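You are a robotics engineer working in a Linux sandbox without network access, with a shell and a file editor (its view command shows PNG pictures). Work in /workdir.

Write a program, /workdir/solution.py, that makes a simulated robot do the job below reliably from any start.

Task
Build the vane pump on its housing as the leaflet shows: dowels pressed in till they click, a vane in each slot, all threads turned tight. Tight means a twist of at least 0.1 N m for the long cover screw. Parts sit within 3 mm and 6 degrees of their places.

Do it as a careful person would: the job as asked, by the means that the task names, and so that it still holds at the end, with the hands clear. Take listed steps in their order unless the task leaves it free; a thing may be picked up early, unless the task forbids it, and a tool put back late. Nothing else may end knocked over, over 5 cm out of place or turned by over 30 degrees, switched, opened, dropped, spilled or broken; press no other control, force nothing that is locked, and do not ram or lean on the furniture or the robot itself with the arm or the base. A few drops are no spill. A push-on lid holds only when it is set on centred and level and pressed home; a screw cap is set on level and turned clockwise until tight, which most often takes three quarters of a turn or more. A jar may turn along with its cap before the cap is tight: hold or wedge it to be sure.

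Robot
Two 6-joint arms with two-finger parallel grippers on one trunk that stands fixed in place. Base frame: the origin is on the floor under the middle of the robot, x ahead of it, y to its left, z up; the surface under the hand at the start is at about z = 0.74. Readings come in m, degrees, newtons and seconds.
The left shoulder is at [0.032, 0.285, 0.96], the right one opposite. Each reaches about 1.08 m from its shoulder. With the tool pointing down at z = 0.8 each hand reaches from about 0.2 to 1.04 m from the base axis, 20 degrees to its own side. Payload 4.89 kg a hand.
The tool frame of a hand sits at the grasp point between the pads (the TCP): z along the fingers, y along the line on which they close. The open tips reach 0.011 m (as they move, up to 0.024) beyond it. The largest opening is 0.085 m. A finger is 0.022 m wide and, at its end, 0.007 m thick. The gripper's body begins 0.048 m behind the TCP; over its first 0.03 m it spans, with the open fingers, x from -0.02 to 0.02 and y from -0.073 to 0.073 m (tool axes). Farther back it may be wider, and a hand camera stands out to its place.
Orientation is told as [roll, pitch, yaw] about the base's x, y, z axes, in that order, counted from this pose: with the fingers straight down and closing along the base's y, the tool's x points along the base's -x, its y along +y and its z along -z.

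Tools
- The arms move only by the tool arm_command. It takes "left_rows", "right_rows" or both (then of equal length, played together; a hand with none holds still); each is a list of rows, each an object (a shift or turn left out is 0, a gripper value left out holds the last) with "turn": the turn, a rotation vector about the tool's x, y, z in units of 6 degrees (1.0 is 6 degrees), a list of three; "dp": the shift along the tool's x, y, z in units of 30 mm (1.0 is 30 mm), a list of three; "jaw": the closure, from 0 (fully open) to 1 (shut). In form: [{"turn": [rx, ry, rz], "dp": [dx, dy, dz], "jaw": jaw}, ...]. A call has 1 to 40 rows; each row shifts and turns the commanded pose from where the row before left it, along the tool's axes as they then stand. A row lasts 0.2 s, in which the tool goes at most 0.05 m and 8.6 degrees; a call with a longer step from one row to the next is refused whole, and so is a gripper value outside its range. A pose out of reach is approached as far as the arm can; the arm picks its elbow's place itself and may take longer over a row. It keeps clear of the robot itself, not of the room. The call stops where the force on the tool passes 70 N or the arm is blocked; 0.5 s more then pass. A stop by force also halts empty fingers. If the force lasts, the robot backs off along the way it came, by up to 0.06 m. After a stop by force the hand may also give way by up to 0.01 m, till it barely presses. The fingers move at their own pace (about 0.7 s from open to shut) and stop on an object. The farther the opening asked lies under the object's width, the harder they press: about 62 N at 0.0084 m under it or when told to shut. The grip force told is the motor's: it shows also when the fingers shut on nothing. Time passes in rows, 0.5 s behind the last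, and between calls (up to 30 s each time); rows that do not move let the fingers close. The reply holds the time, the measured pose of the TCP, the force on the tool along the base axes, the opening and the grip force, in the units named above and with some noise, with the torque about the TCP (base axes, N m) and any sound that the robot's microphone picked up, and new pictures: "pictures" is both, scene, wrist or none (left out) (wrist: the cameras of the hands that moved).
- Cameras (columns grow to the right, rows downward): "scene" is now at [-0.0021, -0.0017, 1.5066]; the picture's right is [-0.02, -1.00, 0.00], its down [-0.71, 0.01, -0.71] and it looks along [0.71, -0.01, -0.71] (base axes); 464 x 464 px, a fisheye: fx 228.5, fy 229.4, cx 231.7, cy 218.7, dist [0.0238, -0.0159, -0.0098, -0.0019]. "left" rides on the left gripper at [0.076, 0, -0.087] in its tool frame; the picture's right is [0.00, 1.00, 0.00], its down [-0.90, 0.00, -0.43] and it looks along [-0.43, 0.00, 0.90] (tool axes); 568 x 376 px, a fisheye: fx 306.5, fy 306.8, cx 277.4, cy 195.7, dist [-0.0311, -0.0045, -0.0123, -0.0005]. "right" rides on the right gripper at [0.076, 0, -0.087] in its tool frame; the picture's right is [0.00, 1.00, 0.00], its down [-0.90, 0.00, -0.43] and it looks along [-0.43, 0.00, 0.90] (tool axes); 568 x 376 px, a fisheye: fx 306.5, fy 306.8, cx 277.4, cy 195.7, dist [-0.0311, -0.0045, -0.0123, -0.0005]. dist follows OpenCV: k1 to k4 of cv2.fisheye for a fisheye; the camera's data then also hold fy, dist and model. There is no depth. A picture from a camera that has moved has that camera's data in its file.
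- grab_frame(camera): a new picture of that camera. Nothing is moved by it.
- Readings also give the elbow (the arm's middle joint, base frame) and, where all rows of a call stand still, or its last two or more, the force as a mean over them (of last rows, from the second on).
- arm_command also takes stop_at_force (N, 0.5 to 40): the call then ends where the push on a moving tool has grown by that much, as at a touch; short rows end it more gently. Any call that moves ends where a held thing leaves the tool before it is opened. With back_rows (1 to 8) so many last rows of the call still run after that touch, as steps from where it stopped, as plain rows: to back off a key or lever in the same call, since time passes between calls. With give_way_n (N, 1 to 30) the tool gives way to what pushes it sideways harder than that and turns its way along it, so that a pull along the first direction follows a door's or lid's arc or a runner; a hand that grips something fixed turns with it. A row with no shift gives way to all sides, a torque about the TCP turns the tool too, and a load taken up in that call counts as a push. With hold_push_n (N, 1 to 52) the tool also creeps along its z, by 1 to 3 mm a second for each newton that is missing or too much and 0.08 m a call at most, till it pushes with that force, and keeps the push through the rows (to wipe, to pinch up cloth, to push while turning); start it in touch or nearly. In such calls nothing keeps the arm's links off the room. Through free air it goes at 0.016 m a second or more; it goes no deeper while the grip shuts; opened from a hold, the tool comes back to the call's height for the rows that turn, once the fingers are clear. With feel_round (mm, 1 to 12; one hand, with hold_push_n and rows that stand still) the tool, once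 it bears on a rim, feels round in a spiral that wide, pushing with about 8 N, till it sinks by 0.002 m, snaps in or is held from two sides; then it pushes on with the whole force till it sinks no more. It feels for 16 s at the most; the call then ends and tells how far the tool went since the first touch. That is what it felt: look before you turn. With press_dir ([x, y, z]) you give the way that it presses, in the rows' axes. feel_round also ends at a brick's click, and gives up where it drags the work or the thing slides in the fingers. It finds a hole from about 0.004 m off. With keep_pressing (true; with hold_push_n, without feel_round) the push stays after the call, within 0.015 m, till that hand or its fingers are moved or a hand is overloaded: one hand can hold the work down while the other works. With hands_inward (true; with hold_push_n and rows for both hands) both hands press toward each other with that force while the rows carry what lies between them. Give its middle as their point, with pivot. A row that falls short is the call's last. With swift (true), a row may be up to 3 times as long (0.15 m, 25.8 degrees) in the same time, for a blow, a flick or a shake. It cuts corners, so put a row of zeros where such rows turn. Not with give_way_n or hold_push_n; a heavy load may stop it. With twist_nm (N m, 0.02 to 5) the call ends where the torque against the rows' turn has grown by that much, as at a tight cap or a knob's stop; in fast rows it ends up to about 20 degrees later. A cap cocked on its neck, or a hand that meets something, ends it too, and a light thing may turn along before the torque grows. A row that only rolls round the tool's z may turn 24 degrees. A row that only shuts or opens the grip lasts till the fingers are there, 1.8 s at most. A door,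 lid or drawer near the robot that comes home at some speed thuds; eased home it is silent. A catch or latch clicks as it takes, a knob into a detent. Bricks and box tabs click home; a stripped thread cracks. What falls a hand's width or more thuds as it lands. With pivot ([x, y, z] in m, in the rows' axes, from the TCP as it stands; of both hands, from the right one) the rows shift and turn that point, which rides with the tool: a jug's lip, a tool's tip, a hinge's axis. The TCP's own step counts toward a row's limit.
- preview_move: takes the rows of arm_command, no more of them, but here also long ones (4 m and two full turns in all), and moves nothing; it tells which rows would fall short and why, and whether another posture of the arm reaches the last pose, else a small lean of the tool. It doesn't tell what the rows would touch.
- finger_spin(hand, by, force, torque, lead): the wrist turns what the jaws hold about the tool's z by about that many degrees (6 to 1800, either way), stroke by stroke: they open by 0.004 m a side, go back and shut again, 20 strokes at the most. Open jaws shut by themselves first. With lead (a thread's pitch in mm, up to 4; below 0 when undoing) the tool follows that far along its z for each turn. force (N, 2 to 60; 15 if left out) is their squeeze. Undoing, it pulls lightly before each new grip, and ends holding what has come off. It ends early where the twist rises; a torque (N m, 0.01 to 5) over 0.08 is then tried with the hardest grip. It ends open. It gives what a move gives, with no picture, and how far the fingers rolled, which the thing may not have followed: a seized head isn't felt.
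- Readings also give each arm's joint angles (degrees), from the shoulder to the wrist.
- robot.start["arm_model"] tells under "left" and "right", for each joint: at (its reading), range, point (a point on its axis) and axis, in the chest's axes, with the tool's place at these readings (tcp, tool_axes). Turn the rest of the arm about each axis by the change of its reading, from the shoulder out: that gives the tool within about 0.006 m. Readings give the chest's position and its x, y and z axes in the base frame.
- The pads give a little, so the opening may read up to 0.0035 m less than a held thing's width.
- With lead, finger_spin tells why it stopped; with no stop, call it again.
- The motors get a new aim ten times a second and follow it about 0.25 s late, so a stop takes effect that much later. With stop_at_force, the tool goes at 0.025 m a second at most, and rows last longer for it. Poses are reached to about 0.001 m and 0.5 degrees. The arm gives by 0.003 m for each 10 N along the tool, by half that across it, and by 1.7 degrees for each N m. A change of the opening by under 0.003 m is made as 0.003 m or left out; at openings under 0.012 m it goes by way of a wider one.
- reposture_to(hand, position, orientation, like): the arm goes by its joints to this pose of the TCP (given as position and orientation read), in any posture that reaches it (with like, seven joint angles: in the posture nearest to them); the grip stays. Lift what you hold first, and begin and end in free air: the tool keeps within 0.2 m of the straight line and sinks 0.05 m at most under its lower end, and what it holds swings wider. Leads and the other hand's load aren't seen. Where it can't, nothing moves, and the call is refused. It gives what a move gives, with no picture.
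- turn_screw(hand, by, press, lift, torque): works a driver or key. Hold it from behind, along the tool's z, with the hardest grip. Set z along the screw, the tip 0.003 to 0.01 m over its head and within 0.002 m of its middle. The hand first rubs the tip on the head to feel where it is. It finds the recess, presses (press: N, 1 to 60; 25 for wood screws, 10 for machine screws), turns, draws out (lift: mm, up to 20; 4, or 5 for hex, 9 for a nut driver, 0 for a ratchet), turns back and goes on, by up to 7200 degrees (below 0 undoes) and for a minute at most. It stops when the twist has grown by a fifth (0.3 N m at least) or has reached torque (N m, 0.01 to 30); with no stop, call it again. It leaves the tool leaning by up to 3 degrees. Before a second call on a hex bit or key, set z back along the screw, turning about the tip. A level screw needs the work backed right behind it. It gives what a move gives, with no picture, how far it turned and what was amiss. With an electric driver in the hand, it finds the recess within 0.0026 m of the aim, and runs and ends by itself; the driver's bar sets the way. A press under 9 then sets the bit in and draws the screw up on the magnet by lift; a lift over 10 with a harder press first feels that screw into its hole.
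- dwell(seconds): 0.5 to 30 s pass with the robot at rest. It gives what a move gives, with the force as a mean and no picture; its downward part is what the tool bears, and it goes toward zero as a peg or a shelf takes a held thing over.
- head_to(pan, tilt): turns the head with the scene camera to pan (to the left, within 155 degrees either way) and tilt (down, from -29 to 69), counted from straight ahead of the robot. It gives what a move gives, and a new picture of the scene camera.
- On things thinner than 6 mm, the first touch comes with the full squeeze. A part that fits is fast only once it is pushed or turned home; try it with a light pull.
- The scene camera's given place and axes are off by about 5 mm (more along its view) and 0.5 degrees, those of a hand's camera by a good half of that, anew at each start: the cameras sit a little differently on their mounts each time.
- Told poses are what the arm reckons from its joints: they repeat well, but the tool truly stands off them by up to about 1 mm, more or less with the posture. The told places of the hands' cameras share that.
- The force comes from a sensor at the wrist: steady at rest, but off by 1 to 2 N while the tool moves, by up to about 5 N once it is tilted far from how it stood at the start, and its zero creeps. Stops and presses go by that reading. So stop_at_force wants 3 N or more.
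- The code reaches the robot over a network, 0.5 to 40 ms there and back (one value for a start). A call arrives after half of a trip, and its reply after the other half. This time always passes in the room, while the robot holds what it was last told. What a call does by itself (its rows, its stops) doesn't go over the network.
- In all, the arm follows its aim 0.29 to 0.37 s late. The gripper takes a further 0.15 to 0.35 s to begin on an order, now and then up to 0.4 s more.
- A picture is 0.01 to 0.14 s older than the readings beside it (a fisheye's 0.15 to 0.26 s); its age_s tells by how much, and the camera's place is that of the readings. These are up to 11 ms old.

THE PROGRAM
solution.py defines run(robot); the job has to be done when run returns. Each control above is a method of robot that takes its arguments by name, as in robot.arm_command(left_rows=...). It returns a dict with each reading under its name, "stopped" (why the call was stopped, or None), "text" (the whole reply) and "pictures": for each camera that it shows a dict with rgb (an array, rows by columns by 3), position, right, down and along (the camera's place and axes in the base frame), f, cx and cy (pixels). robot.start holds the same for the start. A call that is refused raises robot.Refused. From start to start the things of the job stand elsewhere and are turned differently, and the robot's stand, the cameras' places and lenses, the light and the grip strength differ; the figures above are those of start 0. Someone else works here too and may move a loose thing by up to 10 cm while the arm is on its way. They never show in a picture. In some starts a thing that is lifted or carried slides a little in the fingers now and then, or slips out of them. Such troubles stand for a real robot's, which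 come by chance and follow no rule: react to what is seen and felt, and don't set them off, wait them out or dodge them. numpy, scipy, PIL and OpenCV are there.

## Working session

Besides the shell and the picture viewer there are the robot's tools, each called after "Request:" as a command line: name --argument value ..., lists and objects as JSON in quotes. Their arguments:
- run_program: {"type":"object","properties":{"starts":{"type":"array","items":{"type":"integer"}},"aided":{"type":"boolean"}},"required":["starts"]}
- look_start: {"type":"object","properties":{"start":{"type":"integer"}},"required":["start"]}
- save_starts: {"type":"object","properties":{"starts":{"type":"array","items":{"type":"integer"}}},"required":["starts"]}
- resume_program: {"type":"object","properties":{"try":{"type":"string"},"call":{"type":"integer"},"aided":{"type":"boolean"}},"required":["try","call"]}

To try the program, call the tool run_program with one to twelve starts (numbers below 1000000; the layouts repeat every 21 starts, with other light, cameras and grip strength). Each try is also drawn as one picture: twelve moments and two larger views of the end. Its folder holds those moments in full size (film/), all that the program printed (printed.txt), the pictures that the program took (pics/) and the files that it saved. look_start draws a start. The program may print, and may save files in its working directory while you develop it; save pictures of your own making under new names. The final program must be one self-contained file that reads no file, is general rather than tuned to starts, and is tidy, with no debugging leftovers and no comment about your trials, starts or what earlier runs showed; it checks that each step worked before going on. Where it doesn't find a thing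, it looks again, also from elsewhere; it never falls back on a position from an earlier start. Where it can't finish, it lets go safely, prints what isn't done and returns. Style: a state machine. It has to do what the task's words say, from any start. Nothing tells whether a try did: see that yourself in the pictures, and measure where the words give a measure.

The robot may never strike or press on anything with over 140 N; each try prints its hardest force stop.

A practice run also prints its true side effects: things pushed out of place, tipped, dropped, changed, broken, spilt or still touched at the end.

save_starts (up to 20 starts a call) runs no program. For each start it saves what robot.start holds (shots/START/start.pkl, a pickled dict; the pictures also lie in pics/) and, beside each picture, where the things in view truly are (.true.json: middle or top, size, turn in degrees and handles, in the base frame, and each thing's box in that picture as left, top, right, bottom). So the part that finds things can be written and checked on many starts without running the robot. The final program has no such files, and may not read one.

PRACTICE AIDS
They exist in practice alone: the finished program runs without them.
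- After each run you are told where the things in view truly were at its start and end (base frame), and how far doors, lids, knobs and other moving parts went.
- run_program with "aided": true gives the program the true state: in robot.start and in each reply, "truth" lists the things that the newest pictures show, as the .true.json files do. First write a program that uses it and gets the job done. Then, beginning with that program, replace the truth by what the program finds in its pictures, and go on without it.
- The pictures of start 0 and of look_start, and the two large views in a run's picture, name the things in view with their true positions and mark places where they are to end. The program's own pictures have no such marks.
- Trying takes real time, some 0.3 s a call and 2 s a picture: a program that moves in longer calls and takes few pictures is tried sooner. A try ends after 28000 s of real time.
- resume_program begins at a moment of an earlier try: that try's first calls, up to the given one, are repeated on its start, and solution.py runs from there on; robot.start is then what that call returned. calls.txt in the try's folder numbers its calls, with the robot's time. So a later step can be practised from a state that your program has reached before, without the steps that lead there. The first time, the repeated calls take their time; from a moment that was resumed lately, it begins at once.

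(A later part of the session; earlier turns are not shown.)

```bash
cd /workdir; cat src/e_bench.py src/f_finding.py src/g_handling.py
```

```text
# --------------------------------------------------------------------------------------------------- the bench

BENCH_X, BENCH_Y = (590.0, 1190.0), (-640.0, 640.0)  # where things are searched for
TALLEST = TABLE + 280.0  # anything unknown on the bench is taken to be this high


@dataclass(eq=False)
class Thing:
    shape: Shape
    pose: np.ndarray
    place: np.ndarray = None  # its pose in the housing's frame, once it is built in
    grip: np.ndarray = None  # the tool's pose in its frame, while it is held
    rack: "Thing" = None  # what it stands in, if anything

    def boxes(self):
        return [box.at(self.pose) for box in self.shape.solids]


class Bench:
    """What is known to stand on the bench, and how far a hand keeps off it."""
    CELL = 5.0

    def __init__(self):
        self.things = []
        self.grid = plan_grid((450.0, 1350.0), (-800.0, 800.0), TABLE, self.CELL)
        self.room = np.full(self.grid.shape[:2], 1000.0)  # the distance to the nearest unknown thing
        self.top = np.ones(self.grid.shape[:2])  # the distance to the nearest place that is not bench top

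    def all(self, shape):
        return [thing for thing in self.things if thing.shape is shape]

    def one(self, shape):
        return next(iter(self.all(shape)), None)

    def shift(self, thing, m):
        """Notes a standing thing's new pose; what stands in it goes along."""
        m = pose(*m[:2, 3], thing.pose[2, 3], yaw_of(m))
        for other in self.things:
            if other.rack is thing or (other.place is not None and thing.shape is HOUSING):
                other.pose = m @ inverse(thing.pose) @ other.pose
        thing.pose = m

    def boxes(self, ignore=()):
        return [box for thing in self.things if thing not in ignore and thing.grip is None for box in thing.boxes()]

    def chart(self, groups):
        """Marks as taken whatever is neither the top's own colour nor a known thing."""
        known = [Box(box.frame, box.half + 9) for box in self.boxes()]
        bare, other, hidden = (np.zeros(self.grid.shape[:2], bool) for _ in range(3))
        for views in groups:
            colour = top_colour(views)
            for view in views:
                image, seen = view.plan(self.grid)
                behind = np.any([box.hides(view.frame[:3, 3], self.grid) for box in known], 0)
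                bare |= seen & ~behind & is_top(image, colour)
                other |= seen & ~behind & ~is_top(image, colour)
                hidden |= seen & behind
        top = (bare | hidden & ~other).astype(np.uint8)
        top = cv2.morphologyEx(cv2.morphologyEx(top, cv2.MORPH_OPEN, np.ones((3, 3))), cv2.MORPH_CLOSE, np.ones((4, 4)))
        _, labels, stats, _ = cv2.connectedComponentsWithStats(top)
        top = (labels == 1 + stats[1:, cv2.CC_STAT_AREA].argmax()).astype(np.uint8)
        between_sides = (np.cumsum(top, 1) > 0) & (np.cumsum(top[:, ::-1], 1)[:, ::-1] > 0)
        far = self.grid[..., 0] > 1000
        taken = (top == 0) & (np.cumsum(top, 0) > 12) & (between_sides | far)
        taken = cv2.morphologyEx(taken.astype(np.uint8), cv2.MORPH_OPEN, np.ones((4, 4)))
        self.room = self.CELL * cv2.distanceTransform(1 - taken, cv2.DIST_L2, 5)
        self.top = self.CELL * cv2.distanceTransform(top, cv2.DIST_L2, 5)

    def cells(self, points):
        index = np.round((points[..., :2] - self.grid[0, 0, :2]) / self.CELL).astype(int)
        return tuple(np.clip(index[..., i], 0, self.room.shape[i] - 1) for i in (0, 1))

    def clearance(self, balls, ignore=()):
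        centres, radii = balls[:, :3], balls[:, 3]
        unknown = np.hypot(self.room[self.cells(centres)], np.maximum(centres[:, 2] - TALLEST, 0))
        gaps = [unknown - 5, centres[:, 2] - TABLE + 1.2] + [box.distance(centres) for box in self.boxes(ignore)]
        return float((np.min(gaps, 0) - radii).min())

    def allows(self, arm, way, opening, ignore=(), margin=0.0, load=()):
        """Whether the arm can take all these poses without touching anything; `load` are more balls on the tool."""
        hand = np.vstack([hand_balls(opening), *load])
        balls = []
        for tool in way:
            posture = arm.posture(tool)
            if not posture.possible:
                return False
            balls += [posture.balls, np.c_[carry(tool, hand[:, :3]), hand[:, 3]]]
        return self.clearance(np.vstack(balls), ignore) > margin

    def route(self, arm, goal, opening):
        """The stops of a clear way to the pose, or None."""
        start, load = arm.aim, []
        if arm.held:
            points = np.vstack([box.at(inverse(arm.held.grip)).lattice(12.0) for box in arm.held.shape.solids])
            load = [np.c_[points, np.zeros(len(points))]]

        def over(m, height, draw_in):
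            toward = np.array([60.0, 420.0 * arm.side, m[2, 3]]) - m[:3, 3]
            return shifted(m, draw_in * toward / size(toward) + (0, 0, max(height - m[2, 3], 0)))

        routes = [[goal]] + [[over(start, height, a), over(goal, height, b), goal]
                             for a, b in ((0, 0), (0, 60), (60, 0), (60, 60), (150, 150))
                             for height in (TABLE + 130, TABLE + 190, TABLE + 270, TABLE + 340)]
        for stops in routes:
            way = [m for a, b in zip([start] + stops, stops) for m in arm.between(a, b, 12.0, 6.0)]
            inner = [m for m in way if min(size(m[:3, 3] - end[:3, 3]) for end in (start, goal)) > 30]
            if self.allows(arm, way, opening, margin=-1.0, load=load) and (
                    not inner or self.allows(arm, inner, opening, margin=10.0, load=load)):
                return [b for a, b in zip([start] + stops, stops) if b is goal or size(step_between(a, b)) > 1]
        return None


# ------------------------------------------------------------------------------------------------ finding things

LOOSE = (HOUSING, SEAL, PLATE, RING, ROTOR, COVER)
RACKS = (DOWEL_RACK, VANE_RACK, SCREW_RACK)
STOCK = {  # what each rack holds, and where
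    DOWEL_RACK: (DOWEL, [pose(x, 0, 13) for x in (-46, -12)]),
    VANE_RACK: (VANE, [pose(x, y, 4, 90) for y in (20, -20) for x in (40, 0, -40)]),
    SCREW_RACK: (SCREW, [pose(x, 0, 4) for x in (20, -20)]),
}


def hues(colours):
    """The shares of red and of blue, counted from grey."""
    return colours[..., ::2] / (colours.sum(-1, keepdims=True) + 1) - 1 / 3


def top_colour(views):
    """The colour of the bench top, which fills most of the middle of the work area."""
    grid = plan_grid((680.0, 1000.0), (-400.0, 400.0), TABLE, 5.0)
    return np.median(np.vstack([image[seen] for image, seen in (view.plan(grid) for view in views)]), 0)


def is_top(colours, top):
    alike = np.linalg.norm(hues(colours) - hues(top), axis=-1) < 0.7 * size(hues(top)) + 0.01
    return alike & (colours.sum(-1) > 0.5 * top.sum())


def stands_alone(views, shape, m, top):
    """Near 1 if the bench top shows all round the shape's footprint and nowhere under it."""
    foot = shape.solids[0]
    (a, b), turns = foot.half[:2], np.linspace(0, 2 * np.pi, 40, endpoint=False)
    rim = np.stack([np.cos(turns), np.sin(turns)], 1)
    rim /= ((rim ** 6).sum(1) ** (1 / 6))[:, None]
    shares = []
    for half, z in (((0.75 * a, 0.75 * b), foot.frame[2, 3] + foot.half[2]), ((a + 16, b + 16), 0.0)):
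        points = carry(m, np.c_[rim * half, np.full(len(rim), z)])
        seen = np.array([view.sees(points, [box.at(m) for box in shape.solids] if z == 0 else ()) for view in views])
        bare = np.array([is_top(view.colours(view.pixels(points))[0], top) for view in views]) & seen
        shares.append((bare.any(0) if z == 0 else bare.sum(0) > seen.sum(0) / 2).sum() / max(seen.any(0).sum(), 1))
    return (1 - 0.5 * shares[0]) * shares[1]


def find_driver(views):
    """The driver's body is the one thing over the bench that is far bluer than the top."""
    blue = max(2 * hues(top_colour(views))[1], 0.11)
    votes = 0.0
    for height in (160, 185, 210):
        grid = plan_grid(BENCH_X, BENCH_Y, TABLE + height, 4.0)
        for image, seen in (view.plan(grid) for view in views):
            votes = votes + seen * np.where((hues(image)[..., 1] > blue) & (image.mean(-1) > 45), 1.0, -1.0)
    votes = cv2.blur(votes, (11, 11))
    x, y, _ = grid[np.unravel_index(votes.argmax(), votes.shape)]
    stands = search(views, DRIVER, (x - 15, x + 15), (y - 15, y + 15), count=1) if votes.max() > 1.2 else []
    trace(f"   driver votes {votes.max():.1f} at {x:.0f} {y:.0f} {[round(s[0], 2) for s in stands]}")  # dev
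    return stands[0][1] if stands else None


def recognise(groups, shapes, xs=BENCH_X, ys=BENCH_Y):
    """Gives each shape the likeliest place, no two the same. `groups` holds the views, a list for each camera."""
    sites, best = [], {}
    for views in groups:
        top = top_colour(views)
        eyes = [view.frame[1, 3] for view in views]
        near = max(ys[0], min(eyes) - 200), min(ys[1], max(eyes) + 200)
        for row, shape in enumerate(shapes):
            for score, guess in search(views, shape, xs, near, count=5):
                score *= 0.3 + 0.7 * stands_alone(views, shape, guess, top)
                site = next((i for i, other in enumerate(sites) if apart(other, guess) < 30), len(sites))
                if site == len(sites):
                    sites.append(guess)
                if score > best.get((row, site), (0.0,))[0]:
                    best[row, site] = score, guess, views
    scores = np.zeros((len(shapes), len(sites) + len(shapes)))
    for at, (score, _, _) in best.items():
        scores[at] = score
    found = {}
    for at in zip(*linear_sum_assignment(scores, maximize=True)):
        trace(f"   {shapes[at[0]].name}: {scores[at]:.2f} of {np.round(np.sort(scores[at[0]])[::-1][:3], 2)}")  # dev
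        if scores[at] > 0.25:
            shape, (_, guess, views) = shapes[at[0]], best[at]
            m = fit(views, shape, guess, play=(5, 5, 3, 0.05, 0.05, 5), reaches=(2, 1.5)).pose
            found[shape] = pose(*m[:2, 3], TABLE, yaw_of(m))
    return found


def brightness(views, points):
    values = np.concatenate([view.colours(view.pixels(points))[0][view.sees(points)].mean(-1) for view in views])
    return float(values.mean()) if len(values) else np.nan


# ------------------------------------------------------------------------------------------------ handling parts

@dataclass
class Hold:
    """How a kind of part is taken between the pads."""
    width: float
    floor: float  # the fingertips' height over its underside
    ceiling: float  # where the gripped stretch ends
    squeeze: float = 10.0  # how far under its width the jaws are sent
    spare: float = 14.0  # how much wider they come to it
    round: bool = False
    offsets: tuple = (0.0,)  # of the fingers' middle from its own, across the closing line

    def grips(self):
        """The tool's poses in the part's frame that take it, each with what speaks against it."""
        yaws = range(0, 360, 20) if self.round else (0, 180)
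        pitches = [0] + [sign * pitch for pitch in range(6, 40, 4) for sign in (-1, 1)]
        for yaw, pitch, roll, offset in itertools.product(yaws, pitches, (0,) if self.round else (0, -4, 4), self.offsets):
            sine, cosine = np.sin(np.radians(abs(pitch))), np.cos(np.radians(pitch))
            from_corner = min(11 * cosine, (self.ceiling - self.floor) * cosine / (2.5 * sine + 1e-9))
            ahead = -np.sign(pitch) * (11 * cosine - from_corner)
            height = self.floor + 11 * sine + self.width / 2 * np.sin(np.radians(abs(roll)))
            tips = pose(offset) @ pose(yaw=yaw) @ pose(ahead, 0, height, 0, pitch, roll) @ DOWN
            yield backed(tips, tip_reach(self.width)), abs(pitch) + 5 * abs(roll)


HOLDS = {
    HOUSING: Hold(58.0, 12.0, 34.0, spare=24.0),
    SEAL: Hold(24.0, 2.5, 8.0, squeeze=3.0, round=True),
    DOWEL: Hold(8.0, 26.0, 45.0, round=True),
    PLATE: Hold(57.6, 1.8, 8.0),
    RING: Hold(57.6, 4.0, 20.0),
    ROTOR: Hold(12.0, 40.2, 50.0, round=True),
    VANE: Hold(5.0, 13.0, 20.0, spare=11.0, offsets=(3.0,)),
    COVER: Hold(57.6, 1.8, 10.0),
    SCREW: Hold(10.5, 42.0, 49.0, round=True),
}
CLOSE_LOOKS = ((35, 0, 100), (60, 0, 150), (20, 0, 130), (0, 0, 100), (-20, 0, 130))  # a target, in the tool's frame


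def turned_alike(shape, m):
    """All the poses in which the shape looks the same."""
    return [m @ pose(yaw=yaw) for yaw in np.arange(0, 360, shape.period or 15.0)]


def aimed(orientation, target, spot):
    """The tool's pose of that orientation which has the target at `spot` in its own frame."""
    m = orientation.copy()
    m[:3, 3] = np.asarray(target) - m[:3, :3] @ spot
    return m


class Workplace:
    """Both arms at the bench: they look at things, take them and put them down."""

    def __init__(self, robot):
        self.robot = robot
        self.arms = [Arm(robot, "left"), Arm(robot, "right")]
        self.bench = Bench()

    def park(self, arm):
        rest = pose(550.0, 450.0 * arm.side, TABLE + 340) @ DOWN
        if size(step_between(arm.aim, rest)) > 5:
            arm.move(*(self.bench.route(arm, rest, arm.opening) or [raised(arm.aim, max(rest[2, 3] - arm.aim[2, 3], 0)), rest]))

    def travel(self, arm, goal, opening=None):
        """Takes the tool to the pose on a clear way, with the other arm out of the way."""
        for other in self.arms:
            if other is not arm:
                self.park(other)
        stops = self.bench.route(arm, goal, max(arm.opening, opening or 0))
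        if stops is None:
            raise Setback(f"the {arm.hand} arm has no clear way")
        arm.move(*stops, opening=opening)

    def look(self, arm):
        view = arm.look()
        if arm.held:
            arm.held.pose = arm.at @ inverse(arm.held.grip)
        return view

    def in_the_way(self, arm, *ignore):
        """The boxes that may hide something from this arm's camera."""
        held = [Box(box.frame, box.half + 1.5) for box in arm.held.boxes()] if arm.held and arm.held not in ignore else []
        return held + [Box(box.frame, box.half - 0.4) for box in self.bench.boxes(ignore)]

    def vantage(self, arm, target, orientation, spots=CLOSE_LOOKS):
        """The poses that the arm can get to and look at the target from."""
        for spot in spots:
            m = aimed(orientation, target, spot)
            if self.bench.route(arm, m, arm.opening):
                yield m

    def locate(self, arm, thing, view, within=0.0):
        """Measures a standing thing anew, searching `within` that far for it first. False if it is not there."""
        guess = search_near([view], thing.shape, thing.pose, within) if within else thing.pose
        if guess is None:
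            return False
        play = ON_TABLE if arm.calibrated else (30.0, 30.0, 5.0, 0.5, 0.5, 30.0)
        match = fit([view], thing.shape, guess, play=play, reaches=(4, 3, 2, 1.5), boxes=self.in_the_way(arm, thing))
        trace(f"   locate {thing.shape.name} {show(match.pose)} moved {np.round(step_between(thing.pose, match.pose)[[0, 1, 5]], 2)} sup {match.support:.2f}")  # dev
        if match.support < 0.4 or match.seen < 0.25:
            return False
        self.bench.shift(thing, match.pose)
        return True

    def plan(self, thing, goals, arms=None):
        """The arm, grip and goal by which the thing gets to one of the goals, or None."""
        hold = HOLDS[thing.shape]
        options = []
        for arm, (grip, cost) in itertools.product(arms or self.arms, hold.grips()):
            posture = arm.posture(thing.pose @ grip)
            if posture.possible:
                options.append((cost + 0.04 * abs(posture.twist) + 0.1 * max(posture.stretch - 740, 0), len(options), arm, grip))
        for _, _, arm, grip in sorted(options):
            take = thing.pose @ grip
            if self.bench.allows(arm, [take, raised(take, 25), raised(take, 60), backed(take, 70)],
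                                 hold.width + hold.spare, [thing]):
                for goal in sorted(goals, key=lambda m: abs(arm.posture(m @ grip).twist)):
                    way = [raised(goal @ grip, height) for height in (0, 30, 70)]
                    if self.bench.allows(arm, way, hold.width + 6, [thing], margin=-1.0):
                        return arm, grip, goal
        return None

    def take(self, arm, thing, grip):
        """Looks at the thing on the way down to it, grips it and lifts it clear."""
        hold = HOLDS[thing.shape]
        self.travel(arm, backed(thing.pose @ grip, 70), hold.width + hold.spare)
        if not self.locate(arm, thing.rack or thing, self.look(arm), within=14.0):
            raise Setback(f"the {thing.shape.name} is not where it was")
        gap = hold.ceiling - hold.floor + 8 + thing.shape.height - hold.ceiling
        arm.move(raised(thing.pose @ grip, gap))
        if not self.locate(arm, thing, self.look(arm)):
            raise Setback(f"the {thing.shape.name} is not where it was")
        target = thing.pose @ grip
        arm.settle(raised(target, gap), within=0.6)
        if arm.feel(target[:3, 3] - arm.aim[:3, 3], force=6.0, stride=5.0) and arm.at[2, 3] > target[2, 3] + 1.5:
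            arm.move(raised(arm.at, gap + 10))
            raise Setback(f"the fingers met something at the {thing.shape.name}")
        off = step_between(target, arm.at) * (1, 0, 1, 0, 1, 0)
        arm.grip(hold.width - hold.squeeze)
        trace(f"   gripped {thing.shape.name} opening {arm.opening:.1f} off {np.round(off, 2)} F {arm.force}")  # dev
        if not hold.width - 4 < arm.opening < hold.width + 1.5:
            arm.grip(hold.width + hold.spare)
            arm.move(raised(arm.at, gap + 10))
            raise Setback(f"the {thing.shape.name} is not between the fingers")
        thing.grip, thing.rack, arm.held = nudged(grip, off), None, thing
        arm.move(raised(arm.aim, 45), stride=15.0)

    def check_grip(self, arm, view):
        """Measures how the held thing lies between the pads."""
        thing, hold = arm.held, HOLDS[arm.held.shape]
        pivot = thing.grip.copy()
        pivot[:3, 3] = 0, 0, (hold.floor + hold.ceiling) / 2
        match = fit([view], thing.shape, thing.pose, play=(1.0, 0.3, 0.3, 0.3, 1.0, 0.3), pivot=pivot, reaches=(4, 3, 2, 1.5))
        trace(f"   in hand {np.round(step_between(thing.pose @ pivot, match.pose @ pivot), 2)} {match.support:.2f}")  # dev
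        return match

    def release(self, arm, widen):
        thing = arm.held
        thing.pose = arm.at @ inverse(thing.grip)
        arm.grip(HOLDS[thing.shape].width + widen)
        thing.grip, arm.held = None, None

    def set_down(self, arm, goal):
        """Stands the held thing on the bench."""
        thing = arm.held
        self.travel(arm, raised(goal, 12) @ thing.grip)
        arm.feel((0, 0, -17), force=5.0, stride=1.5)
        self.release(arm, HOLDS[thing.shape].spare)
        thing.pose = pose(*thing.pose[:2, 3], TABLE, yaw_of(thing.pose))
        arm.move(raised(arm.aim, 45))
```

```bash
cd /workdir; cat src/h_job.py dev/hooks.py dev/x1.py; cat tools/lib.py tools/dbg.py tools/truth.py
```

```text
# ----------------------------------------------------------------------------------------------------- the job

class Job(Workplace):
    """The state machine. Each state does one step, checks it and names the next."""

    def survey(self):
        groups = []
        self.park(self.arms[1])
        for arm in self.arms:
            views = []
            for x, y, pitch in ((756, 400, 0), (756, 240, 0), (756, 80, 0), (870, 80, -14), (870, 240, -14), (870, 400, -14)):
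                arm.move(pose(x, y * arm.side, TABLE + 305 - 1.4 * pitch, pitch=pitch) @ DOWN, opening=FULL_OPENING)
                views.append(arm.look())
            groups.append(views)
            self.park(arm)
        found = recognise(groups, LOOSE + RACKS)
        found[DRIVER] = find_driver(sum(groups, []))
        for shape, m in found.items():
            self.bench.things.append(Thing(shape, m))
            if shape is DOWEL_RACK:
                if brightness(sum(groups, []), carry(m, [(32, 0, 23)])) > brightness(sum(groups, []), carry(m, [(-32, 0, 23)])):
                    m = self.bench.things[-1].pose = m @ pose(yaw=180)
            if shape in STOCK:
                self.bench.things += [Thing(STOCK[shape][0], m @ seat, rack=self.bench.things[-1]) for seat in STOCK[shape][1]]
            trace(f"   {shape.name} {show(m)}")  # dev
        self.bench.chart(groups)
        self.overview = groups
        return "bring_housing"

    def shared(self, m):
        top = carry(m, (0, 0, 90))
        return max(arm.posture(aimed(DOWN, top, spot)).stretch for arm in self.arms for spot in ((45, 0, 0), (45, 0, 110)))

    def bring_housing(self):
        housing = self.bench.one(HOUSING)
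        if self.shared(housing.pose) < LONGEST_STRETCH - 10:
            return "calibrate"
        outline_points = block(131, 80, 5, 5).lattice(12.0)
        spots = []
        for x, y, yaw in itertools.product(range(660, 830, 10), range(-200, 201, 10), (0, 30, -30, 60, -60, 90)):
            m = pose(x, y, TABLE, yaw)
            points = carry(m, outline_points)
            if self.bench.top[self.bench.cells(points)].min() > 15:
                room = min(box.distance(points).min() for box in self.bench.boxes([housing]))
                if room > 15 and self.shared(m) < LONGEST_STRETCH - 10:
                    spots.append((self.shared(m) - 2 * min(room, 45) + 0.2 * abs(yaw), len(spots), m))
        arm, grip, goal = self.plan(housing, [m for _, _, spot in sorted(spots)[:1] for m in turned_alike(HOUSING, spot)])
        self.take(arm, housing, grip)
        self.set_down(arm, goal)
        return "calibrate"

    def calibrate(self):
        housing = self.bench.one(HOUSING)
        for arm in sorted(self.arms, key=lambda arm: apart(arm.at, housing.pose)):
            top = carry(housing.pose, (0, 0, 34))
            heading = arm.posture(aimed(DOWN, top, (0, 0, 0))).heading
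            views = []
            for turn, pitch, spot in ((0, 0, (0, 0, 190)), (0, 0, (-20, 0, 100)), (0, 0, (45, 0, 130)),
                                      (-45, 0, (0, -50, 170)), (-90, 0, (30, 25, 90)), (45, 0, (0, 50, 170)),
                                      (90, 0, (30, -25, 90)), (150, 0, (20, 0, 110))):
                for m in self.vantage(arm, top, pose(yaw=heading + turn, pitch=pitch) @ DOWN, [spot]):
                    self.travel(arm, m, FULL_OPENING)
                    views.append(arm.look())
                    if len(views) == 1:
                        self.locate(arm, housing, views[0], within=25.0)
            boxes = self.in_the_way(arm, housing)
            housing.pose = levelled(fit(views, HOUSING, housing.pose, reaches=(14, 10, 6, 4, 2), boxes=boxes, calibrate=True).pose)
            across = min(turned_alike(HOUSING, housing.pose), key=lambda m: abs(wrapped(yaw_of(m) - heading)))
            self.travel(arm, across @ pose(-25, 0, 34 + tip_reach(0) + 8) @ DOWN, 0.0)
            arm.feel((0, 0, -16), force=4.0, stride=1.0)
            error = arm.at[2, 3] - tip_reach(0) - TABLE - 34
            trace(f"   touch {error:.2f} F {arm.force} {arm.reply['stopped']}")  # dev
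            arm.move(raised(arm.aim, 30))
            for m in [view.told for view in views] + [arm.aim]:
                m[2, 3] -= error
            arm.level += error
            arm.read(arm.reply)
            housing.pose[2, 3] = TABLE
            match = fit(views, HOUSING, housing.pose, play=(5, 5, 0.1, 0.2, 0.2, 5), reaches=(3, 2, 1.5), boxes=boxes, calibrate=True)
            housing.pose, arm.calibrated = levelled(match.pose), True
            trace(f"   {arm.hand} mount {np.round(arm.mount, 2)} {show(match.pose)} support {match.support:.2f} views {len(views)}")  # dev
            trace("      " + " ".join(str(np.round(step_between(housing.pose, _fit([view], HOUSING, housing.pose, boxes=boxes).pose)[:2], 2)) for view in views))  # dev
        for thing in self.bench.things:
            if thing.rack is None and thing is not housing:
                m = search_near(sum(self.overview, []), thing.shape, thing.pose, 12.0)
                self.bench.shift(thing, thing.pose if m is None else m)
                trace(f"   {thing.shape.name} {show(thing.pose)}")  # dev
        self.bench.chart(self.overview)
        self.overview = None
        return "seal"

    # ------------------------------------------------------------------------------------------ the pump so far

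    def built(self, shape=None):
        return [thing for thing in self.bench.things if thing.place is not None and shape in (None, thing.shape)]

    def spare(self, shape):
        return next(thing for thing in self.bench.all(shape) if thing.place is None)

    def measure_stack(self, arm, view, reaches=(6, 4, 2, 1.5)):
        housing = self.bench.one(HOUSING)
        layers = [thing for thing in self.built() if thing.shape in (PLATE, RING, COVER)]
        shape = HOUSING
        if layers:
            shape = Shape("stack", edges_at(layers[-1].place, layers[-1].shape.edges), HOUSING.solids, more=FLANGE, cores=HOUSING.cores)
        match = fit([view], shape, housing.pose, reaches=reaches, boxes=self.in_the_way(arm, housing))
        trace(f"   stack {np.round(step_between(housing.pose, match.pose), 2)}")  # dev
        if match.support < 0.4 or match.seen < 0.3:
            return False
        self.bench.shift(housing, match.pose)
        return True

    def sight_stack(self, arm, orientation):
        housing = self.bench.one(HOUSING)
        height = max([34.0] + [thing.place[2, 3] + thing.shape.face[0, 2] for thing in self.built() if thing.shape in (PLATE, RING, COVER)])
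        wide = arm.held and arm.held.shape.radius > 30
        for m in self.vantage(arm, carry(housing.pose, (0, 0, height)), orientation, CLOSE_LOOKS[1:] if wide else CLOSE_LOOKS):
            self.travel(arm, m)
            view = self.look(arm)
            if self.measure_stack(arm, view):
                return view
        raise Setback("the pump is not where it was")

    def bring(self, thing, places, entry, lift=0.0):
        """Takes the thing and holds it just over the one of the places that suits the arm."""
        housing = self.bench.one(HOUSING)
        arm, grip, goal = self.plan(thing, [raised(m, lift) for place in places for m in turned_alike(thing.shape, housing.pose @ place)])
        place = inverse(housing.pose) @ raised(goal, -lift)
        trace(f"   plan {arm.hand} take {show(thing.pose @ grip @ DOWN)} put {show(goal @ grip @ DOWN)}")  # dev
        self.take(arm, thing, grip)
        self.check_grip(arm, self.look(arm))
        self.check_grip(arm, self.sight_stack(arm, goal @ grip))
        self.travel(arm, raised(housing.pose @ place, entry + 12) @ thing.grip)
        self.check_grip(arm, self.look(arm))
        arm.settle(raised(housing.pose @ place, entry + 3) @ thing.grip)
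        return arm, place

    def over(self, arm, place):
        """How far the held thing still is over its place."""
        step = step_between(self.bench.one(HOUSING).pose @ place, arm.at @ inverse(arm.held.grip))
        trace(f"   over {np.round(step, 2)} F {arm.force} T {arm.reply[arm.hand + '_wrist_torque']} open {arm.opening:.1f}")  # dev
        return step[2]

    def leave(self, arm, place, widen=8.0):
        thing = arm.held
        self.release(arm, widen)
        thing.place, thing.pose = place, self.bench.one(HOUSING).pose @ place
        arm.move(raised(arm.aim, 45), stride=15.0)

    def seal(self):
        seal = self.spare(SEAL)
        arm, place = self.bring(seal, [pose(0, 0, 26)], 8.0, lift=6.0)
        arm.feel((0, 0, -8), stride=1.0)
        self.over(arm, place)
        self.leave(arm, place)
        self.sight_stack(arm, arm.aim)
        top = carry(seal.pose, (0, 0, 8))
        self.travel(arm, aimed(pose(yaw=yaw_of(arm.aim @ DOWN)) @ DOWN, top, (0, 0, tip_reach(0) + 12)), 0.0)
        arm.feel((0, 0, -15), stride=1.0)
        trace(f"   tips over top {arm.at[2, 3] - tip_reach(0) - top[2]:.2f} {arm.force}")  # dev
        arm.press(48)
        trace(f"   tips over top {arm.at[2, 3] - tip_reach(0) - top[2]:.2f} {arm.force}")  # dev
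        arm.move(raised(arm.aim, 40))
        self.sight_stack(arm, arm.aim)
        return "dowel"

    def dowel(self):
        x, y = DOWEL_HOLES[len(self.built(DOWEL))]
        arm, place = self.bring(self.spare(DOWEL), [pose(x, y, 24)], 10.0)
        arm.feel((0, 0, -15), stride=1.0)
        self.over(arm, place)
        arm.press(48)
        self.over(arm, place)
        self.leave(arm, place)
        return "dowel" if len(self.built(DOWEL)) < 2 else "plate"

    def layer(self, shape, height):
        arm, place = self.bring(self.spare(shape), [pose(0, 0, height)], 70.0 - height if shape is not COVER else 12.0)
        arm.feel((0, 0, -self.over(arm, place) - 3), force=8.0, stride=2.0)
        self.over(arm, place)
        self.leave(arm, place)

    def plate(self):
        self.layer(PLATE, 34.0)
        return "ring"

    def ring(self):
        self.layer(RING, 42.0)
        return "rotor"

    def rotor(self):
        arm, place = self.bring(self.spare(ROTOR), [pose(0, 0, 23)], 20.0)
        arm.feel((0, 0, -self.over(arm, place) - 3), force=8.0, stride=2.0)
        self.over(arm, place)
        self.leave(arm, place)
        self.sight_stack(arm, arm.aim)
        return "done"

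    def run(self, state="survey"):
        while state != "done":
            snapshot(self, state)  # dev
            state = getattr(self, state)()
        snapshot(self, state)  # dev


def run(robot):
    Job(robot).run()


# ---- development hooks
import pickle as _pickle, base64 as _b64, zlib as _zlib, traceback as _tb, time as _time
_S = {"calls": 0, "time": 0.0, "fits": [], "truth": None}
def show(m): return '(%.1f %.1f %.1f y%.1f l%.1f)' % (*m[:3, 3], yaw_of(m), lean_of(m))
def trace(text): print("%4d %s" % (_S["calls"], text))
class _Robot:
    def __init__(s, r): s._r = r; s.start = r.start; s.Refused = r.Refused
    def __getattr__(s, n):
        f = getattr(s._r, n)
        def g(**k):
            _S["calls"] += 1
            r = f(**k)
            _S["time"] = r.get("time", _S["time"])
            if r.get("truth"): _S["truth"] = r["truth"]
            extra = [l for l in r["text"].split("\n") if n != "grab_frame" and not l.startswith(("time", "left_", "right_", "chest", "head", "stopped", "Stopped")) and l.strip() and "joints allow" not in l]
            st = r.get("stopped")
            if st and "changed by as much as was asked" in st: st = None
            extra = [l for l in extra if l != r.get("stopped")]
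            if st or extra: trace("      [%s] %s %s" % (n, str(st)[:250], " | ".join(extra)[:400]))
            return r
        return g
_view_init = View.__init__
def _vi(self, *a): _view_init(self, *a); self.call = _S["calls"]
View.__init__ = _vi
_fit = fit
def _shape_data(sh): return dict(name=sh.name, face=sh.face, more=sh.more, period=sh.period, rods=[vars(r) for r in sh.rods], solids=[(b.frame, b.half) for b in sh.solids], cores=[(b.frame, b.half) for b in sh.cores])
def fit(views, shape, guess, **k):
    vs = [dict(call=v.call, told=v.told.copy(), mount=v.mount.copy(), screens=[(b.frame, b.half) for b in v.screens]) for v in views]
    r = _fit(views, shape, guess, **k)
    if "boxes" in k: k = dict(k, boxes=[(b.frame, b.half) for b in k["boxes"]])
    _S["fits"].append(dict(call=_S["calls"], views=vs, shape=_shape_data(shape), guess=guess.copy(), k=k, pose=r.pose.copy(), support=r.support, seen=r.seen))
    if len(views) == 1 and VERBOSE: trace("      fit#%d %s sup %.2f seen %.2f" % (len(_S["fits"]) - 1, shape.name, r.support, r.seen))
    return r
_SHAPES = {v.name: v for v in list(globals().values()) if isinstance(v, Shape)}
class _P(_pickle.Pickler):
    def persistent_id(s, o):
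        if isinstance(o, Shape) and _SHAPES.get(o.name) is o: return "S" + o.name
        if isinstance(o, _Robot): return "R"
        if isinstance(o, type) and o.__name__ in globals() and globals()[o.__name__] is o and o.__module__ == __name__: return "C" + o.__name__
        if isinstance(o, dict) and "text" in o and "stopped" in o: return "D"
def snapshot(job, state):
    trace("== %s  t=%.0f cpu=%.0f" % (state, _S["time"], _time.process_time()))
    with open("snap_%04d_%s.pkl" % (_S["calls"], state), "wb") as f: _P(f).dump(job.__dict__)
def run(robot):
    robot = _Robot(robot)
    job = Job.__new__(Job)
    try:
        if RESUME:
            import io
            class U(_pickle.Unpickler):
                def persistent_load(s, p): return {"S": lambda: _SHAPES[p[1:]], "R": lambda: robot, "C": lambda: globals()[p[1:]], "D": lambda: robot.start}[p[0]]()
            try: job.__init__(robot)
            except KeyError: pass
            job.__dict__.update(U(io.BytesIO(_zlib.decompress(_b64.b64decode(RESUME[2])))).load())
            _S["calls"] = RESUME[0]
            job.run(RESUME[1])
        else:
            job.__init__(robot); job.run()
    except Exception: print(_tb.format_exc())
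    finally: _pickle.dump(_S["fits"], open("fits.pkl", "wb"))
def tr(name):
    return [ (np.round(1000*np.array(t['centre'])).tolist(), t['yaw'], t['tilt']) for t in (_S['truth'] or []) if name in t['name']]
def run(robot):
    robot=_Robot(robot); a=Arm(robot,'left'); p0=a.at.copy()
    def pr(t): trace("%s d %s rot %s F %s T %s op %.1f"%(t,np.round(a.at[:3,3]-p0[:3,3],2),np.round(step_between(p0,a.at)[3:],1),a.force,a.reply['left_wrist_torque'],a.opening))
    def lk(): a.look(); print(tr('dowel'),tr('housing'))
    lk(); a.feel((0,0,-8),stride=1.0); pr('touch'); lk()
    a.press(12,feel_round=3); pr('feel'); lk()
    for f in (20,30,40,50):
        a.play([a.aim]*8,hold_push_n=f,give_way_n=2); pr('press%d'%f); lk()
        if 'click' in a.reply['text']: break
    a.play([a.aim]*8,hold_push_n=2,give_way_n=1); pr('unload')
    a.grip(20); pr('open'); a.take_aim()
    a.move(raised(a.aim,30)); pr('up'); lk()
import glob,pickle,time,sys
trace=lambda *a,**k: None
_src=''.join(open(f).read() for f in sorted(glob.glob('/workdir/src/[a-y]_*.py')))
exec(compile(_src,'lib','exec'),globals())
CAM_IN_TOOL=np.eye(4); CAM_IN_TOOL[:3,:3]=np.array([[0,1,0],[-.9043,0,-.427],[-.427,0,.9043]]).T; CAM_IN_TOOL[:3,3]=76,0,-87
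def loadview(f,mount=None,opening=85.2):
    r=pickle.load(open(f,'rb')); p=list(r['pictures'].values())[0]
    v=View(p,np.zeros(6) if mount is None else mount,0.0,[])
    v.tool=v.told@inverse(CAM_IN_TOOL); v.screens=[b.at(v.tool) for b in fingers(opening,2.0)]
    v.truth=r.get('truth'); return v
def overlay(v,items,S=2,crop=None,flip=True):
    im=cv2.resize(v.rgb.clip(0,255).astype(np.uint8)[:,:,::-1],None,fx=S,fy=S,interpolation=cv2.INTER_CUBIC)
    allq=[]
    for shape,m in items:
        P=carry(m,shape.seen_from(carry(inverse(m),v.frame[:3,3]))[:,:3]); ok=v.sees(P,[c.at(m) for c in shape.cores]); q=v.pixels(P); allq.append(q)
        for p,o in zip(q,ok):
            if np.abs(p).max()<2000: cv2.circle(im,tuple(np.round(((p+.5)*S-.5)*16).astype(int)),13,(0,0,255) if o else (255,0,255),-1,cv2.LINE_AA,4)
    if crop:
        c=np.vstack(allq).mean(0)*S; w,h=crop
        x0=int(np.clip(c[0]-w/2,0,im.shape[1]-w)); y0=int(np.clip(c[1]-h/2,0,im.shape[0]-h)); im=im[y0:y0+h,x0:x0+w]
    return im[::-1,::-1].copy() if flip else im
def tile(ims,cols,out):
    ims=list(ims)
    while len(ims)%cols: ims.append(ims[0]*0)
    cv2.imwrite(out,np.vstack([np.hstack(ims[i:i+cols]) for i in range(0,len(ims),cols)]))
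def show(m): return '(%.1f %.1f %.1f y%.1f l%.1f)'%(*m[:3,3],yaw_of(m),lean_of(m))
"""dbg.py run i j k ... [S=4] [W=280] : overlays fits"""
from lib import *
import json,os
_J={}
def getpic(run,told):
    if run not in _J: _J[run]=[(f,json.load(open(f))) for f in sorted(glob.glob('/workdir/runs/%s/pics/*t.json'%run)) if 'true' not in f]
    f,p=min(_J[run],key=lambda e: size(np.array(e[1]['position'][:2])*1000-told[:2,3])+0.05*abs(e[1]['position'][2]*1000-told[2,3])+100*size(np.array(e[1]['right'])-told[:3,0]))
    p=dict(p); p['rgb']=cv2.imread(f[:-5]+'.png')[:,:,::-1].copy(); p['dist']=np.array(p['dist']); return p
def offset(run):
    import re
    m=re.search(r'RESUME=\((\d+)',open('/workdir/runs/%s/solution.py'%run).read()); return int(m[1]) if m else 0
def load(run,i,F=None):
    f=(F or pickle.load(open('/workdir/runs/%s/fits.pkl'%run,'rb')))[i]; vs=[]
    for d in f['views']:
        v=View(getpic(run,d['told']),d['mount'],0,[Box(*b) for b in d['screens']]); v.told=d['told']; vs.append(v)
    s=f['shape']; sh=Shape(s['name'],s['face'],[Box(*b) for b in s['solids']],s['period'],s['more'],[Rod(**r) for r in s['rods']],[Box(*b) for b in s['cores']])
    k=dict(f['k'])
    if 'boxes' in k: k['boxes']=[Box(*b) for b in k['boxes']]
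    return f,vs,sh,k
def pair(v,sh,m,boxes,S,W,label='',dots=True):
    im=cv2.resize((255*(v.rgb.clip(0,255)/255)**0.75).astype(np.uint8)[:,:,::-1],None,fx=S,fy=S,interpolation=cv2.INTER_CUBIC)
    P=carry(m,sh.seen_from(carry(inverse(m),v.frame[:3,3]))[:,:3]); ok=v.sees(P,[c.at(m) for c in sh.cores]+list(boxes)); q=v.pixels(P)
    if dots:
      for p,o in zip(q,ok):
        if o: cv2.circle(im,tuple(np.round(((p+.5)*S-.5)*16).astype(int)),12,(0,0,255) if sh.name!='lip seal' else (0,255,0),-1,cv2.LINE_AA,4)
    c=q.mean(0)*S; x0=int(np.clip(c[0]-W/2,0,im.shape[1]-W)); y0=int(np.clip(c[1]-W/2,0,im.shape[0]-W))
    im=im[y0:y0+W,x0:x0+W][::-1,::-1].copy(); cv2.putText(im,label,(3,12),0,.45,(0,255,255)); return im
if __name__=='__main__':
    o=dict(S='0',W='280',C='4',D='1'); o.update(a.split('=') for a in sys.argv[2:] if '=' in a); ims=[]
    for a in sys.argv[2:]:
        if '=' in a: continue
        run=sys.argv[1]
        if ':' in a: run,a=a.split(':')
        run=os.path.basename(glob.glob('/workdir/runs/%s*'%run)[0])
        f,vs,sh,k=load(run,int(a)); v=vs[-1]; W=int(o['W'])
        q=v.pixels(carry(f['pose'],sh.seen_from(np.array([99,0,99.]))[:,:3])); S=float(o['S']) or float(np.clip(W/1.25/np.ptp(q,axis=0).max(),W/376,6))
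        ims.append(pair(v,sh,f['pose'],k.get('boxes',()),S,W,'%s %s %.2f'%(a,sh.name,f['support']),o['D']=='1'))
    tile(ims,min(int(o['C']),len(ims)),'/workdir/view/a.png')
import json,pickle
def truth(s):
    al={}
    for c in ['scene','left','right']:
        t=json.load(open(f'/workdir/shots/{s}/pics/000_{c}.true.json'))
        for x in t['things']:
            al[(x['name'],tuple(x.get('centre',x.get('top',[0]))))]=x
    return list(al.values())
```

```bash
cd /workdir; ls view start0 start0/pics shots | head -80; ls runs/011_start0 runs/014_start0; cat runs/014_start0/printed.txt; cat runs/011_start0/printed.txt | cut -c1-220
```

```text
shots:
0
1
10
11
12
13
14
15
16
17
18
19
2
3
4
5
6
7
8
9

start0:
pics

start0/pics:
000_left.json
000_left.png
000_right.json
000_right.png
000_scene.json
000_scene.png

view:
a.png
b.png
runs/011_start0:
calls.txt
film
film.png
fits.pkl
pics
printed.txt
snap_0000_survey.pkl
snap_0027_bring_housing.pkl
snap_0042_calibrate.pkl
snap_0081_seal.pkl
snap_0108_dowel.pkl
snap_0132_dowel.pkl
solution.py

runs/014_start0:
calls.txt
film
film.png
pics
printed.txt
solution.py
[([870.0, 358.0, 776.0], -90.0, 0), ([725.0, -153.0, 798.0], -135.0, 0)] [([704.0, -121.0, 757.0], 150.0, 0)]
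   2 touch d [ 0.1  0.7 -2. ] rot [0. 0. 0.] F [0.9 0.1 0.2] T [0.06, 0.08, 0.01] op 8.0
[([870.0, 358.0, 776.0], -90.0, 0), ([725.0, -153.0, 796.0], -135.0, 0)] [([704.0, -121.0, 757.0], 150.0, 0)]
   4       [arm_command] None the left tool went since the first touch: [0.0006, 0.0023, -0.0032]
   4 feel d [ 0.6  2.7 -5.3] rot [ 0.4 -0.  -0.3] F [-4.9 -1.9  8.6] T [-0.13, 0.33, 0.0] op 7.6
[([870.0, 358.0, 776.0], -90.0, 0), ([725.0, -150.0, 793.0], -138.0, 7)] [([701.0, -118.0, 757.0], 150.0, 0)]
   6 press20 d [ 0.   2.7 -5.6] rot [-0.4 -0.8  0.1] F [-0.5 -1.9 18.8] T [-0.06, 0.18, 0.01] op 7.6
[([870.0, 358.0, 776.0], -90.0, 0), ([725.0, -151.0, 793.0], -138.0, 6)] [([701.0, -118.0, 757.0], 150.0, 0)]
   8 press30 d [-0.1  2.4 -6.5] rot [-0.6 -1.1  0.1] F [-0.6 -0.7 29.1] T [-0.03, 0.14, 0.01] op 7.6
[([870.0, 358.0, 776.0], -90.0, 0), ([725.0, -151.0, 792.0], -139.0, 7)] [([701.0, -118.0, 757.0], 150.0, 0)]
  10 press40 d [  0.1   2.2 -14.5] rot [-0.8 -1.4  0.1] F [-0.4  0.2 38.1] T [0.0, 0.05, 0.01] op 7.6
[([870.0, 358.0, 776.0], -90.0, 0), ([725.0, -151.0, 792.0], -139.0, 7)] [([701.0, -118.0, 757.0], 150.0, 0)]
  12 press50 d [  0.5   2.1 -21.4] rot [-0.7 -1.6  0.1] F [-1.1 -0.3 46.8] T [0.01, 0.02, 0.01] op 7.6
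[([870.0, 358.0, 776.0], -90.0, 0), ([725.0, -151.0, 791.0], -139.0, 7)] [([701.0, -118.0, 757.0], 150.0, 0)]
  14 unload d [ -0.2   2.7 -21.6] rot [-0.8 -1.5  0.1] F [ 1.5 -0.8  2.4] T [0.1, -0.01, 0.01] op 7.6
  15 open d [ -1.3   2.6 -22.4] rot [-0.7 -1.5  0.1] F [-0.3 -0.3  2.4] T [0.05, 0.03, 0.02] op 20.0
  16 up d [-1.2  2.7  6.4] rot [-0.8 -1.5  0.1] F [ 0.6 -0.3 -0.7] T [0.04, 0.1, 0.01] op 20.0
[([870.0, 358.0, 776.0], -90.0, 0), ([724.0, -150.0, 792.0], -139.0, 7)] [([701.0, -118.0, 757.0], 150.0, 0)]
   0 == survey  t=0 cpu=1
  27    housing: 0.55 of [0.55 0.28 0.2 ]
  27    lip seal: 0.72 of [0.72 0.33 0.33]
  27    port plate: 0.67 of [0.67 0.63 0.4 ]
  27    cam ring: 0.77 of [0.77 0.33 0.29]
  27    rotor: 0.55 of [0.55 0.09 0.09]
  27    cover: 0.66 of [0.66 0.5  0.42]
  27    dowel rack: 0.78 of [0.78 0.41 0.25]
  27    vane rack: 0.81 of [0.81 0.37 0.36]
  27    screw rack: 0.77 of [0.77 0.35 0.33]
  27    driver votes 9.0 at 854 -368 [0.46]
  27    housing (756.4 -256.4 740.0 y22.1 l0.0)
  27    lip seal (980.7 442.0 740.0 y-0.0 l0.0)
  27    port plate (738.4 355.1 740.0 y73.3 l0.0)
  27    cam ring (748.5 -16.0 740.0 y147.3 l0.0)
  27    rotor (717.0 131.8 740.0 y37.1 l0.0)
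  27    cover (839.8 140.6 740.0 y53.5 l0.0)
  27    dowel rack (872.7 363.9 740.0 y90.0 l0.0)
  27    vane rack (854.9 -120.8 740.0 y90.1 l0.0)
  27    screw rack (865.4 -250.3 740.0 y90.1 l0.0)
  27    driver in its stand (847.3 -370.2 740.0 y0.0 l0.0)
  27 == bring_housing  t=28 cpu=27
  29       fit#9 housing sup 0.81 seen 0.92
  29    locate housing (757.9 -257.7 742.9 y22.1 l0.3) moved [ 0.97 -1.73 -0.01] sup 0.81
  31       fit#10 housing sup 0.80 seen 0.86
  31    locate housing (758.5 -257.2 742.7 y22.1 l0.4) moved [ 0.71  0.18 -0.01] sup 0.80
  35    settle 3 miss 0.76 [-0.52 -0.48 -0.18 -0.1  -0.2   0.12]
  37    gripped housing opening 58.0 off [-0.42 -0.    0.02 -0.   -0.1   0.  ] F [-0.9  2.3  0.3]
  42 == calibrate  t=80 cpu=30
  44       fit#11 housing sup 0.75 seen 0.96
  44    locate housing (699.9 -122.7 742.7 y-29.9 l0.1) moved [ 0.42 -2.45 -0.09] sup 0.75
  60    touch 0.17 F [-0.4 -1.1  0.6] stopped in row 12 (right hand): the force on the tool changed by as much as was asked; the commanded pose now lies on the row's line, as far along as the tool got
  61    right mount [ 0.95 -0.26  3.21 -0.19 -0.22  0.05] (702.2 -122.2 740.0 y-29.9 l0.2) support 0.77 views 8
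  61       [-0.13 -0.26] [0.25 0.13] [-0.27  0.03] [ 0.28 -0.24] [0.04 0.06] [-0.32  0.07] [0.13 0.11] [ 0.04 -0.07]
  64       fit#14 housing sup 0.72 seen 0.97
  64    locate housing (702.2 -128.2 736.6 y-29.8 l0.2) moved [ 2.97 -5.26  0.16] sup 0.72
  80    touch -0.43 F [0.1 0.8 0.7] stopped in row 14 (left hand): the force on the tool changed by as much as was asked; the commanded pose now lies on the row's line, as far along as the tool got
  81    left mount [ 2.8  -1.28 -4.11 -0.18  0.28  0.09] (702.6 -122.0 740.0 y-29.8 l0.2) support 0.67 views 8
  81       [ 0.9  -1.07] [-0.79 -0.15] [-0.19 -0.61] [0.11 0.33] [0.07 0.05] [0.12 0.11] [-0.06  0.33] [ 0.18 -0.05]
  81    lip seal (979.0 447.8 740.0 y-0.0 l0.0)
  81    port plate (736.0 359.4 740.0 y72.6 l0.0)
  81    cam ring (745.9 -10.7 740.0 y149.0 l0.0)
  81    rotor (715.1 136.5 740.0 y37.5 l0.0)
  81    cover (837.0 146.0 740.0 y53.7 l0.0)
  81    dowel rack (869.0 368.4 740.0 y91.2 l0.0)
  81    vane rack (859.2 -120.4 740.0 y90.0 l0.0)
  81    screw rack (868.9 -250.8 740.0 y90.0 l0.0)
  81    driver in its stand (849.1 -371.1 740.0 y0.0 l0.0)
  81 == seal  t=145 cpu=36
  81    plan left take (976.5 447.8 767.9 y-0.0 l6.0) put (700.4 -120.8 799.8 y-29.8 l6.0)
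  83       fit#17 lip seal sup 0.76 seen 1.00
  83    locate lip seal (977.4 448.3 740.0 y-0.0 l0.0) moved [-1.63  0.54  0.  ] sup 0.76
  85       fit#18 lip seal sup 0.67 seen 1.00
  85    locate lip seal (978.7 448.1 740.0 y-0.0 l0.0) moved [ 1.3  -0.21 -0.  ] sup 0.67
  86    settle 0 miss 0.46 [-0.04 -0.5  -0.88 -0.08 -0.2   0.2 ]
  88    gripped lip seal opening 23.2 off [ 0.06 -0.   -0.89 -0.   -0.2   0.  ] F [ 0.3 -0.6  0.2]
  90       fit#19 lip seal sup 0.54 seen 0.78
  90    in hand [ 0.41 -0.24 -0.   -0.02 -0.32  0.  ] 0.54
  92       fit#20 housing sup 0.80 seen 0.97
  92    stack [ 0.3   0.02 -0.04 -0.   -0.01  0.1 ]
  92       fit#21 lip seal sup 0.49 seen 0.78
  92    in hand [-0.51 -0.28 -0.02  0.    0.09 -0.  ] 0.49
  94       fit#22 lip seal sup 0.36 seen 0.79
  94    in hand [-0.11 -0.16 -0.    0.   -0.02 -0.  ] 0.36
  97    settle 2 miss 0.17 [ 0.05 -0.2   0.09 -0.2   0.2   0.  ]
  98    over [-0.45 -0.21  7.99  0.1   0.2   0.01] F [-0.1  0.1  0.4] T [0.01, -0.01, 0.03] open 23.2
 102       fit#23 housing sup 0.77 seen 0.97
 102    stack [-0.11 -0.17 -0.02 -0.   -0.01 -0.05]
 104    tips over top 7.80 [1.  0.2 0.2]
 105    tips over top 6.90 [-10.   11.9  47.2]
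 108       fit#24 housing sup 0.77 seen 0.97
 108    stack [-0.27  0.01 -0.06  0.   -0.01  0.02]
 108 == dowel  t=186 cpu=37
 108    plan left take (869.9 322.4 803.6 y11.2 l0.0) put (724.1 -152.9 814.6 y-34.7 l0.0)
 110       fit#25 dowel rack sup 0.98 seen 1.00
 110    locate dowel rack (869.0 369.8 740.3 y90.1 l0.0) moved [ 1.45 -0.1  -1.15] sup 0.98
 112       fit#26 dowel sup 0.90 seen 0.86
 112    locate dowel (868.9 323.7 753.0 y90.1 l0.0) moved [-0.13  0.22  0.  ] sup 0.90
 113    settle 0 miss 0.00 [ 0.05  0.1   5.48  0.2  -0.1  -0.15]
 115    gripped dowel opening 8.0 off [ 0.15  0.    4.28  0.   -0.1  -0.  ] F [ 0.4  0.2 -0.2]
 117       fit#27 dowel sup 0.60 seen 0.36
 117    in hand [ 0.23 -0.03  0.02 -0.01  0.05  0.  ] 0.60
 119       fit#28 housing sup 0.78 seen 0.96
 119    stack [ 0.33  0.77  0.07 -0.   -0.01  0.04]
 119       fit#29 dowel sup 0.33 seen 0.35
 119    in hand [-0.18 -0.02 -0.    0.02 -0.19 -0.  ] 0.33
 121       fit#30 dowel sup 0.46 seen 0.35
 121    in hand [-0.24 -0.05 -0.01  0.01 -0.18 -0.  ] 0.46
 128    settle 5 miss 0.82 [ 0.08 -0.81  2.3   0.    0.1   0.12]
 129    over [-0.4   0.3   9.    0.1   0.02 -0.12] F [0.4 0.  0.6] T [0.03, 0.03, 0.01] open 8.0
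 130    over [ 0.87 -3.45 -6.39 -0.85 -0.35 -0.11] F [-0.4  2.8 39.4] T [0.09, 0.08, 0.0] open 7.6
 132 == dowel  t=219 cpu=38
 132    plan left take (869.1 357.8 803.6 y10.1 l0.0) put (681.5 -90.9 814.6 y-34.7 l0.0)
 134       fit#31 dowel rack sup 0.91 seen 0.99
 134    locate dowel rack (868.9 369.2 740.2 y90.0 l0.0) moved [-0.62  0.1  -0.02] sup 0.91
 136       fit#32 dowel sup 0.88 seen 0.86
 136    locate dowel (868.6 357.6 753.0 y90.0 l0.0) moved [0.36 0.34 0.  ] sup 0.88
 138    settle 1 miss 0.30 [ 0.18  0.16  4.48  0.1   0.2  -0.17]
 140    gripped dowel opening 7.6 off [ 0.18 -0.    2.98  0.    0.3  -0.  ] F [0.6 0.1 0.1]
 142       fit#33 dowel sup 0.60 seen 0.29
 142    in hand [-0.46 -0.07 -0.02  0.02 -0.28  0.  ] 0.60
 144       fit#34 housing sup 0.09 seen 0.92
 144    stack [ 0.54  0.98 -0.    0.    0.    0.27]
 146       fit#35 housing sup 0.13 seen 0.92
 146    stack [ 0.38  0.32 -0.01 -0.    0.   -1.94]
 148       fit#36 housing sup 0.09 seen 0.80
 148    stack [-0.66  0.74 -0.01 -0.   -0.   -1.5 ]
 150       fit#37 housing sup 0.17 seen 0.76
 150    stack [ 0.46  0.46  0.    0.   -0.   -0.06]
Traceback (most recent call last):
  File "solution.py", line 1266, in run
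    job.__init__(robot); job.run()
                         ~~~~~~~^^
  File "solution.py", line 1201, in run
    state = getattr(self, state)()
  File "solution.py", line 1168, in dowel
    arm, place = self.bring(self.spare(DOWEL), [pose(x, y, 24)], 10.0)
                 ~~~~~~~~~~^^^^^^^^^^^^^^^^^^^^^^^^^^^^^^^^^^^^^^^^^^^
  File "solution.py", line 1131, in bring
    self.check_grip(arm, self.sight_stack(arm, goal @ grip))
                         ~~~~~~~~~~~~~~~~^^^^^^^^^^^^^^^^^^
  File "solution.py", line 1121, in sight_stack
    raise Setback("the pump is not where it was")
<run_path>.Setback: the pump is not where it was
```

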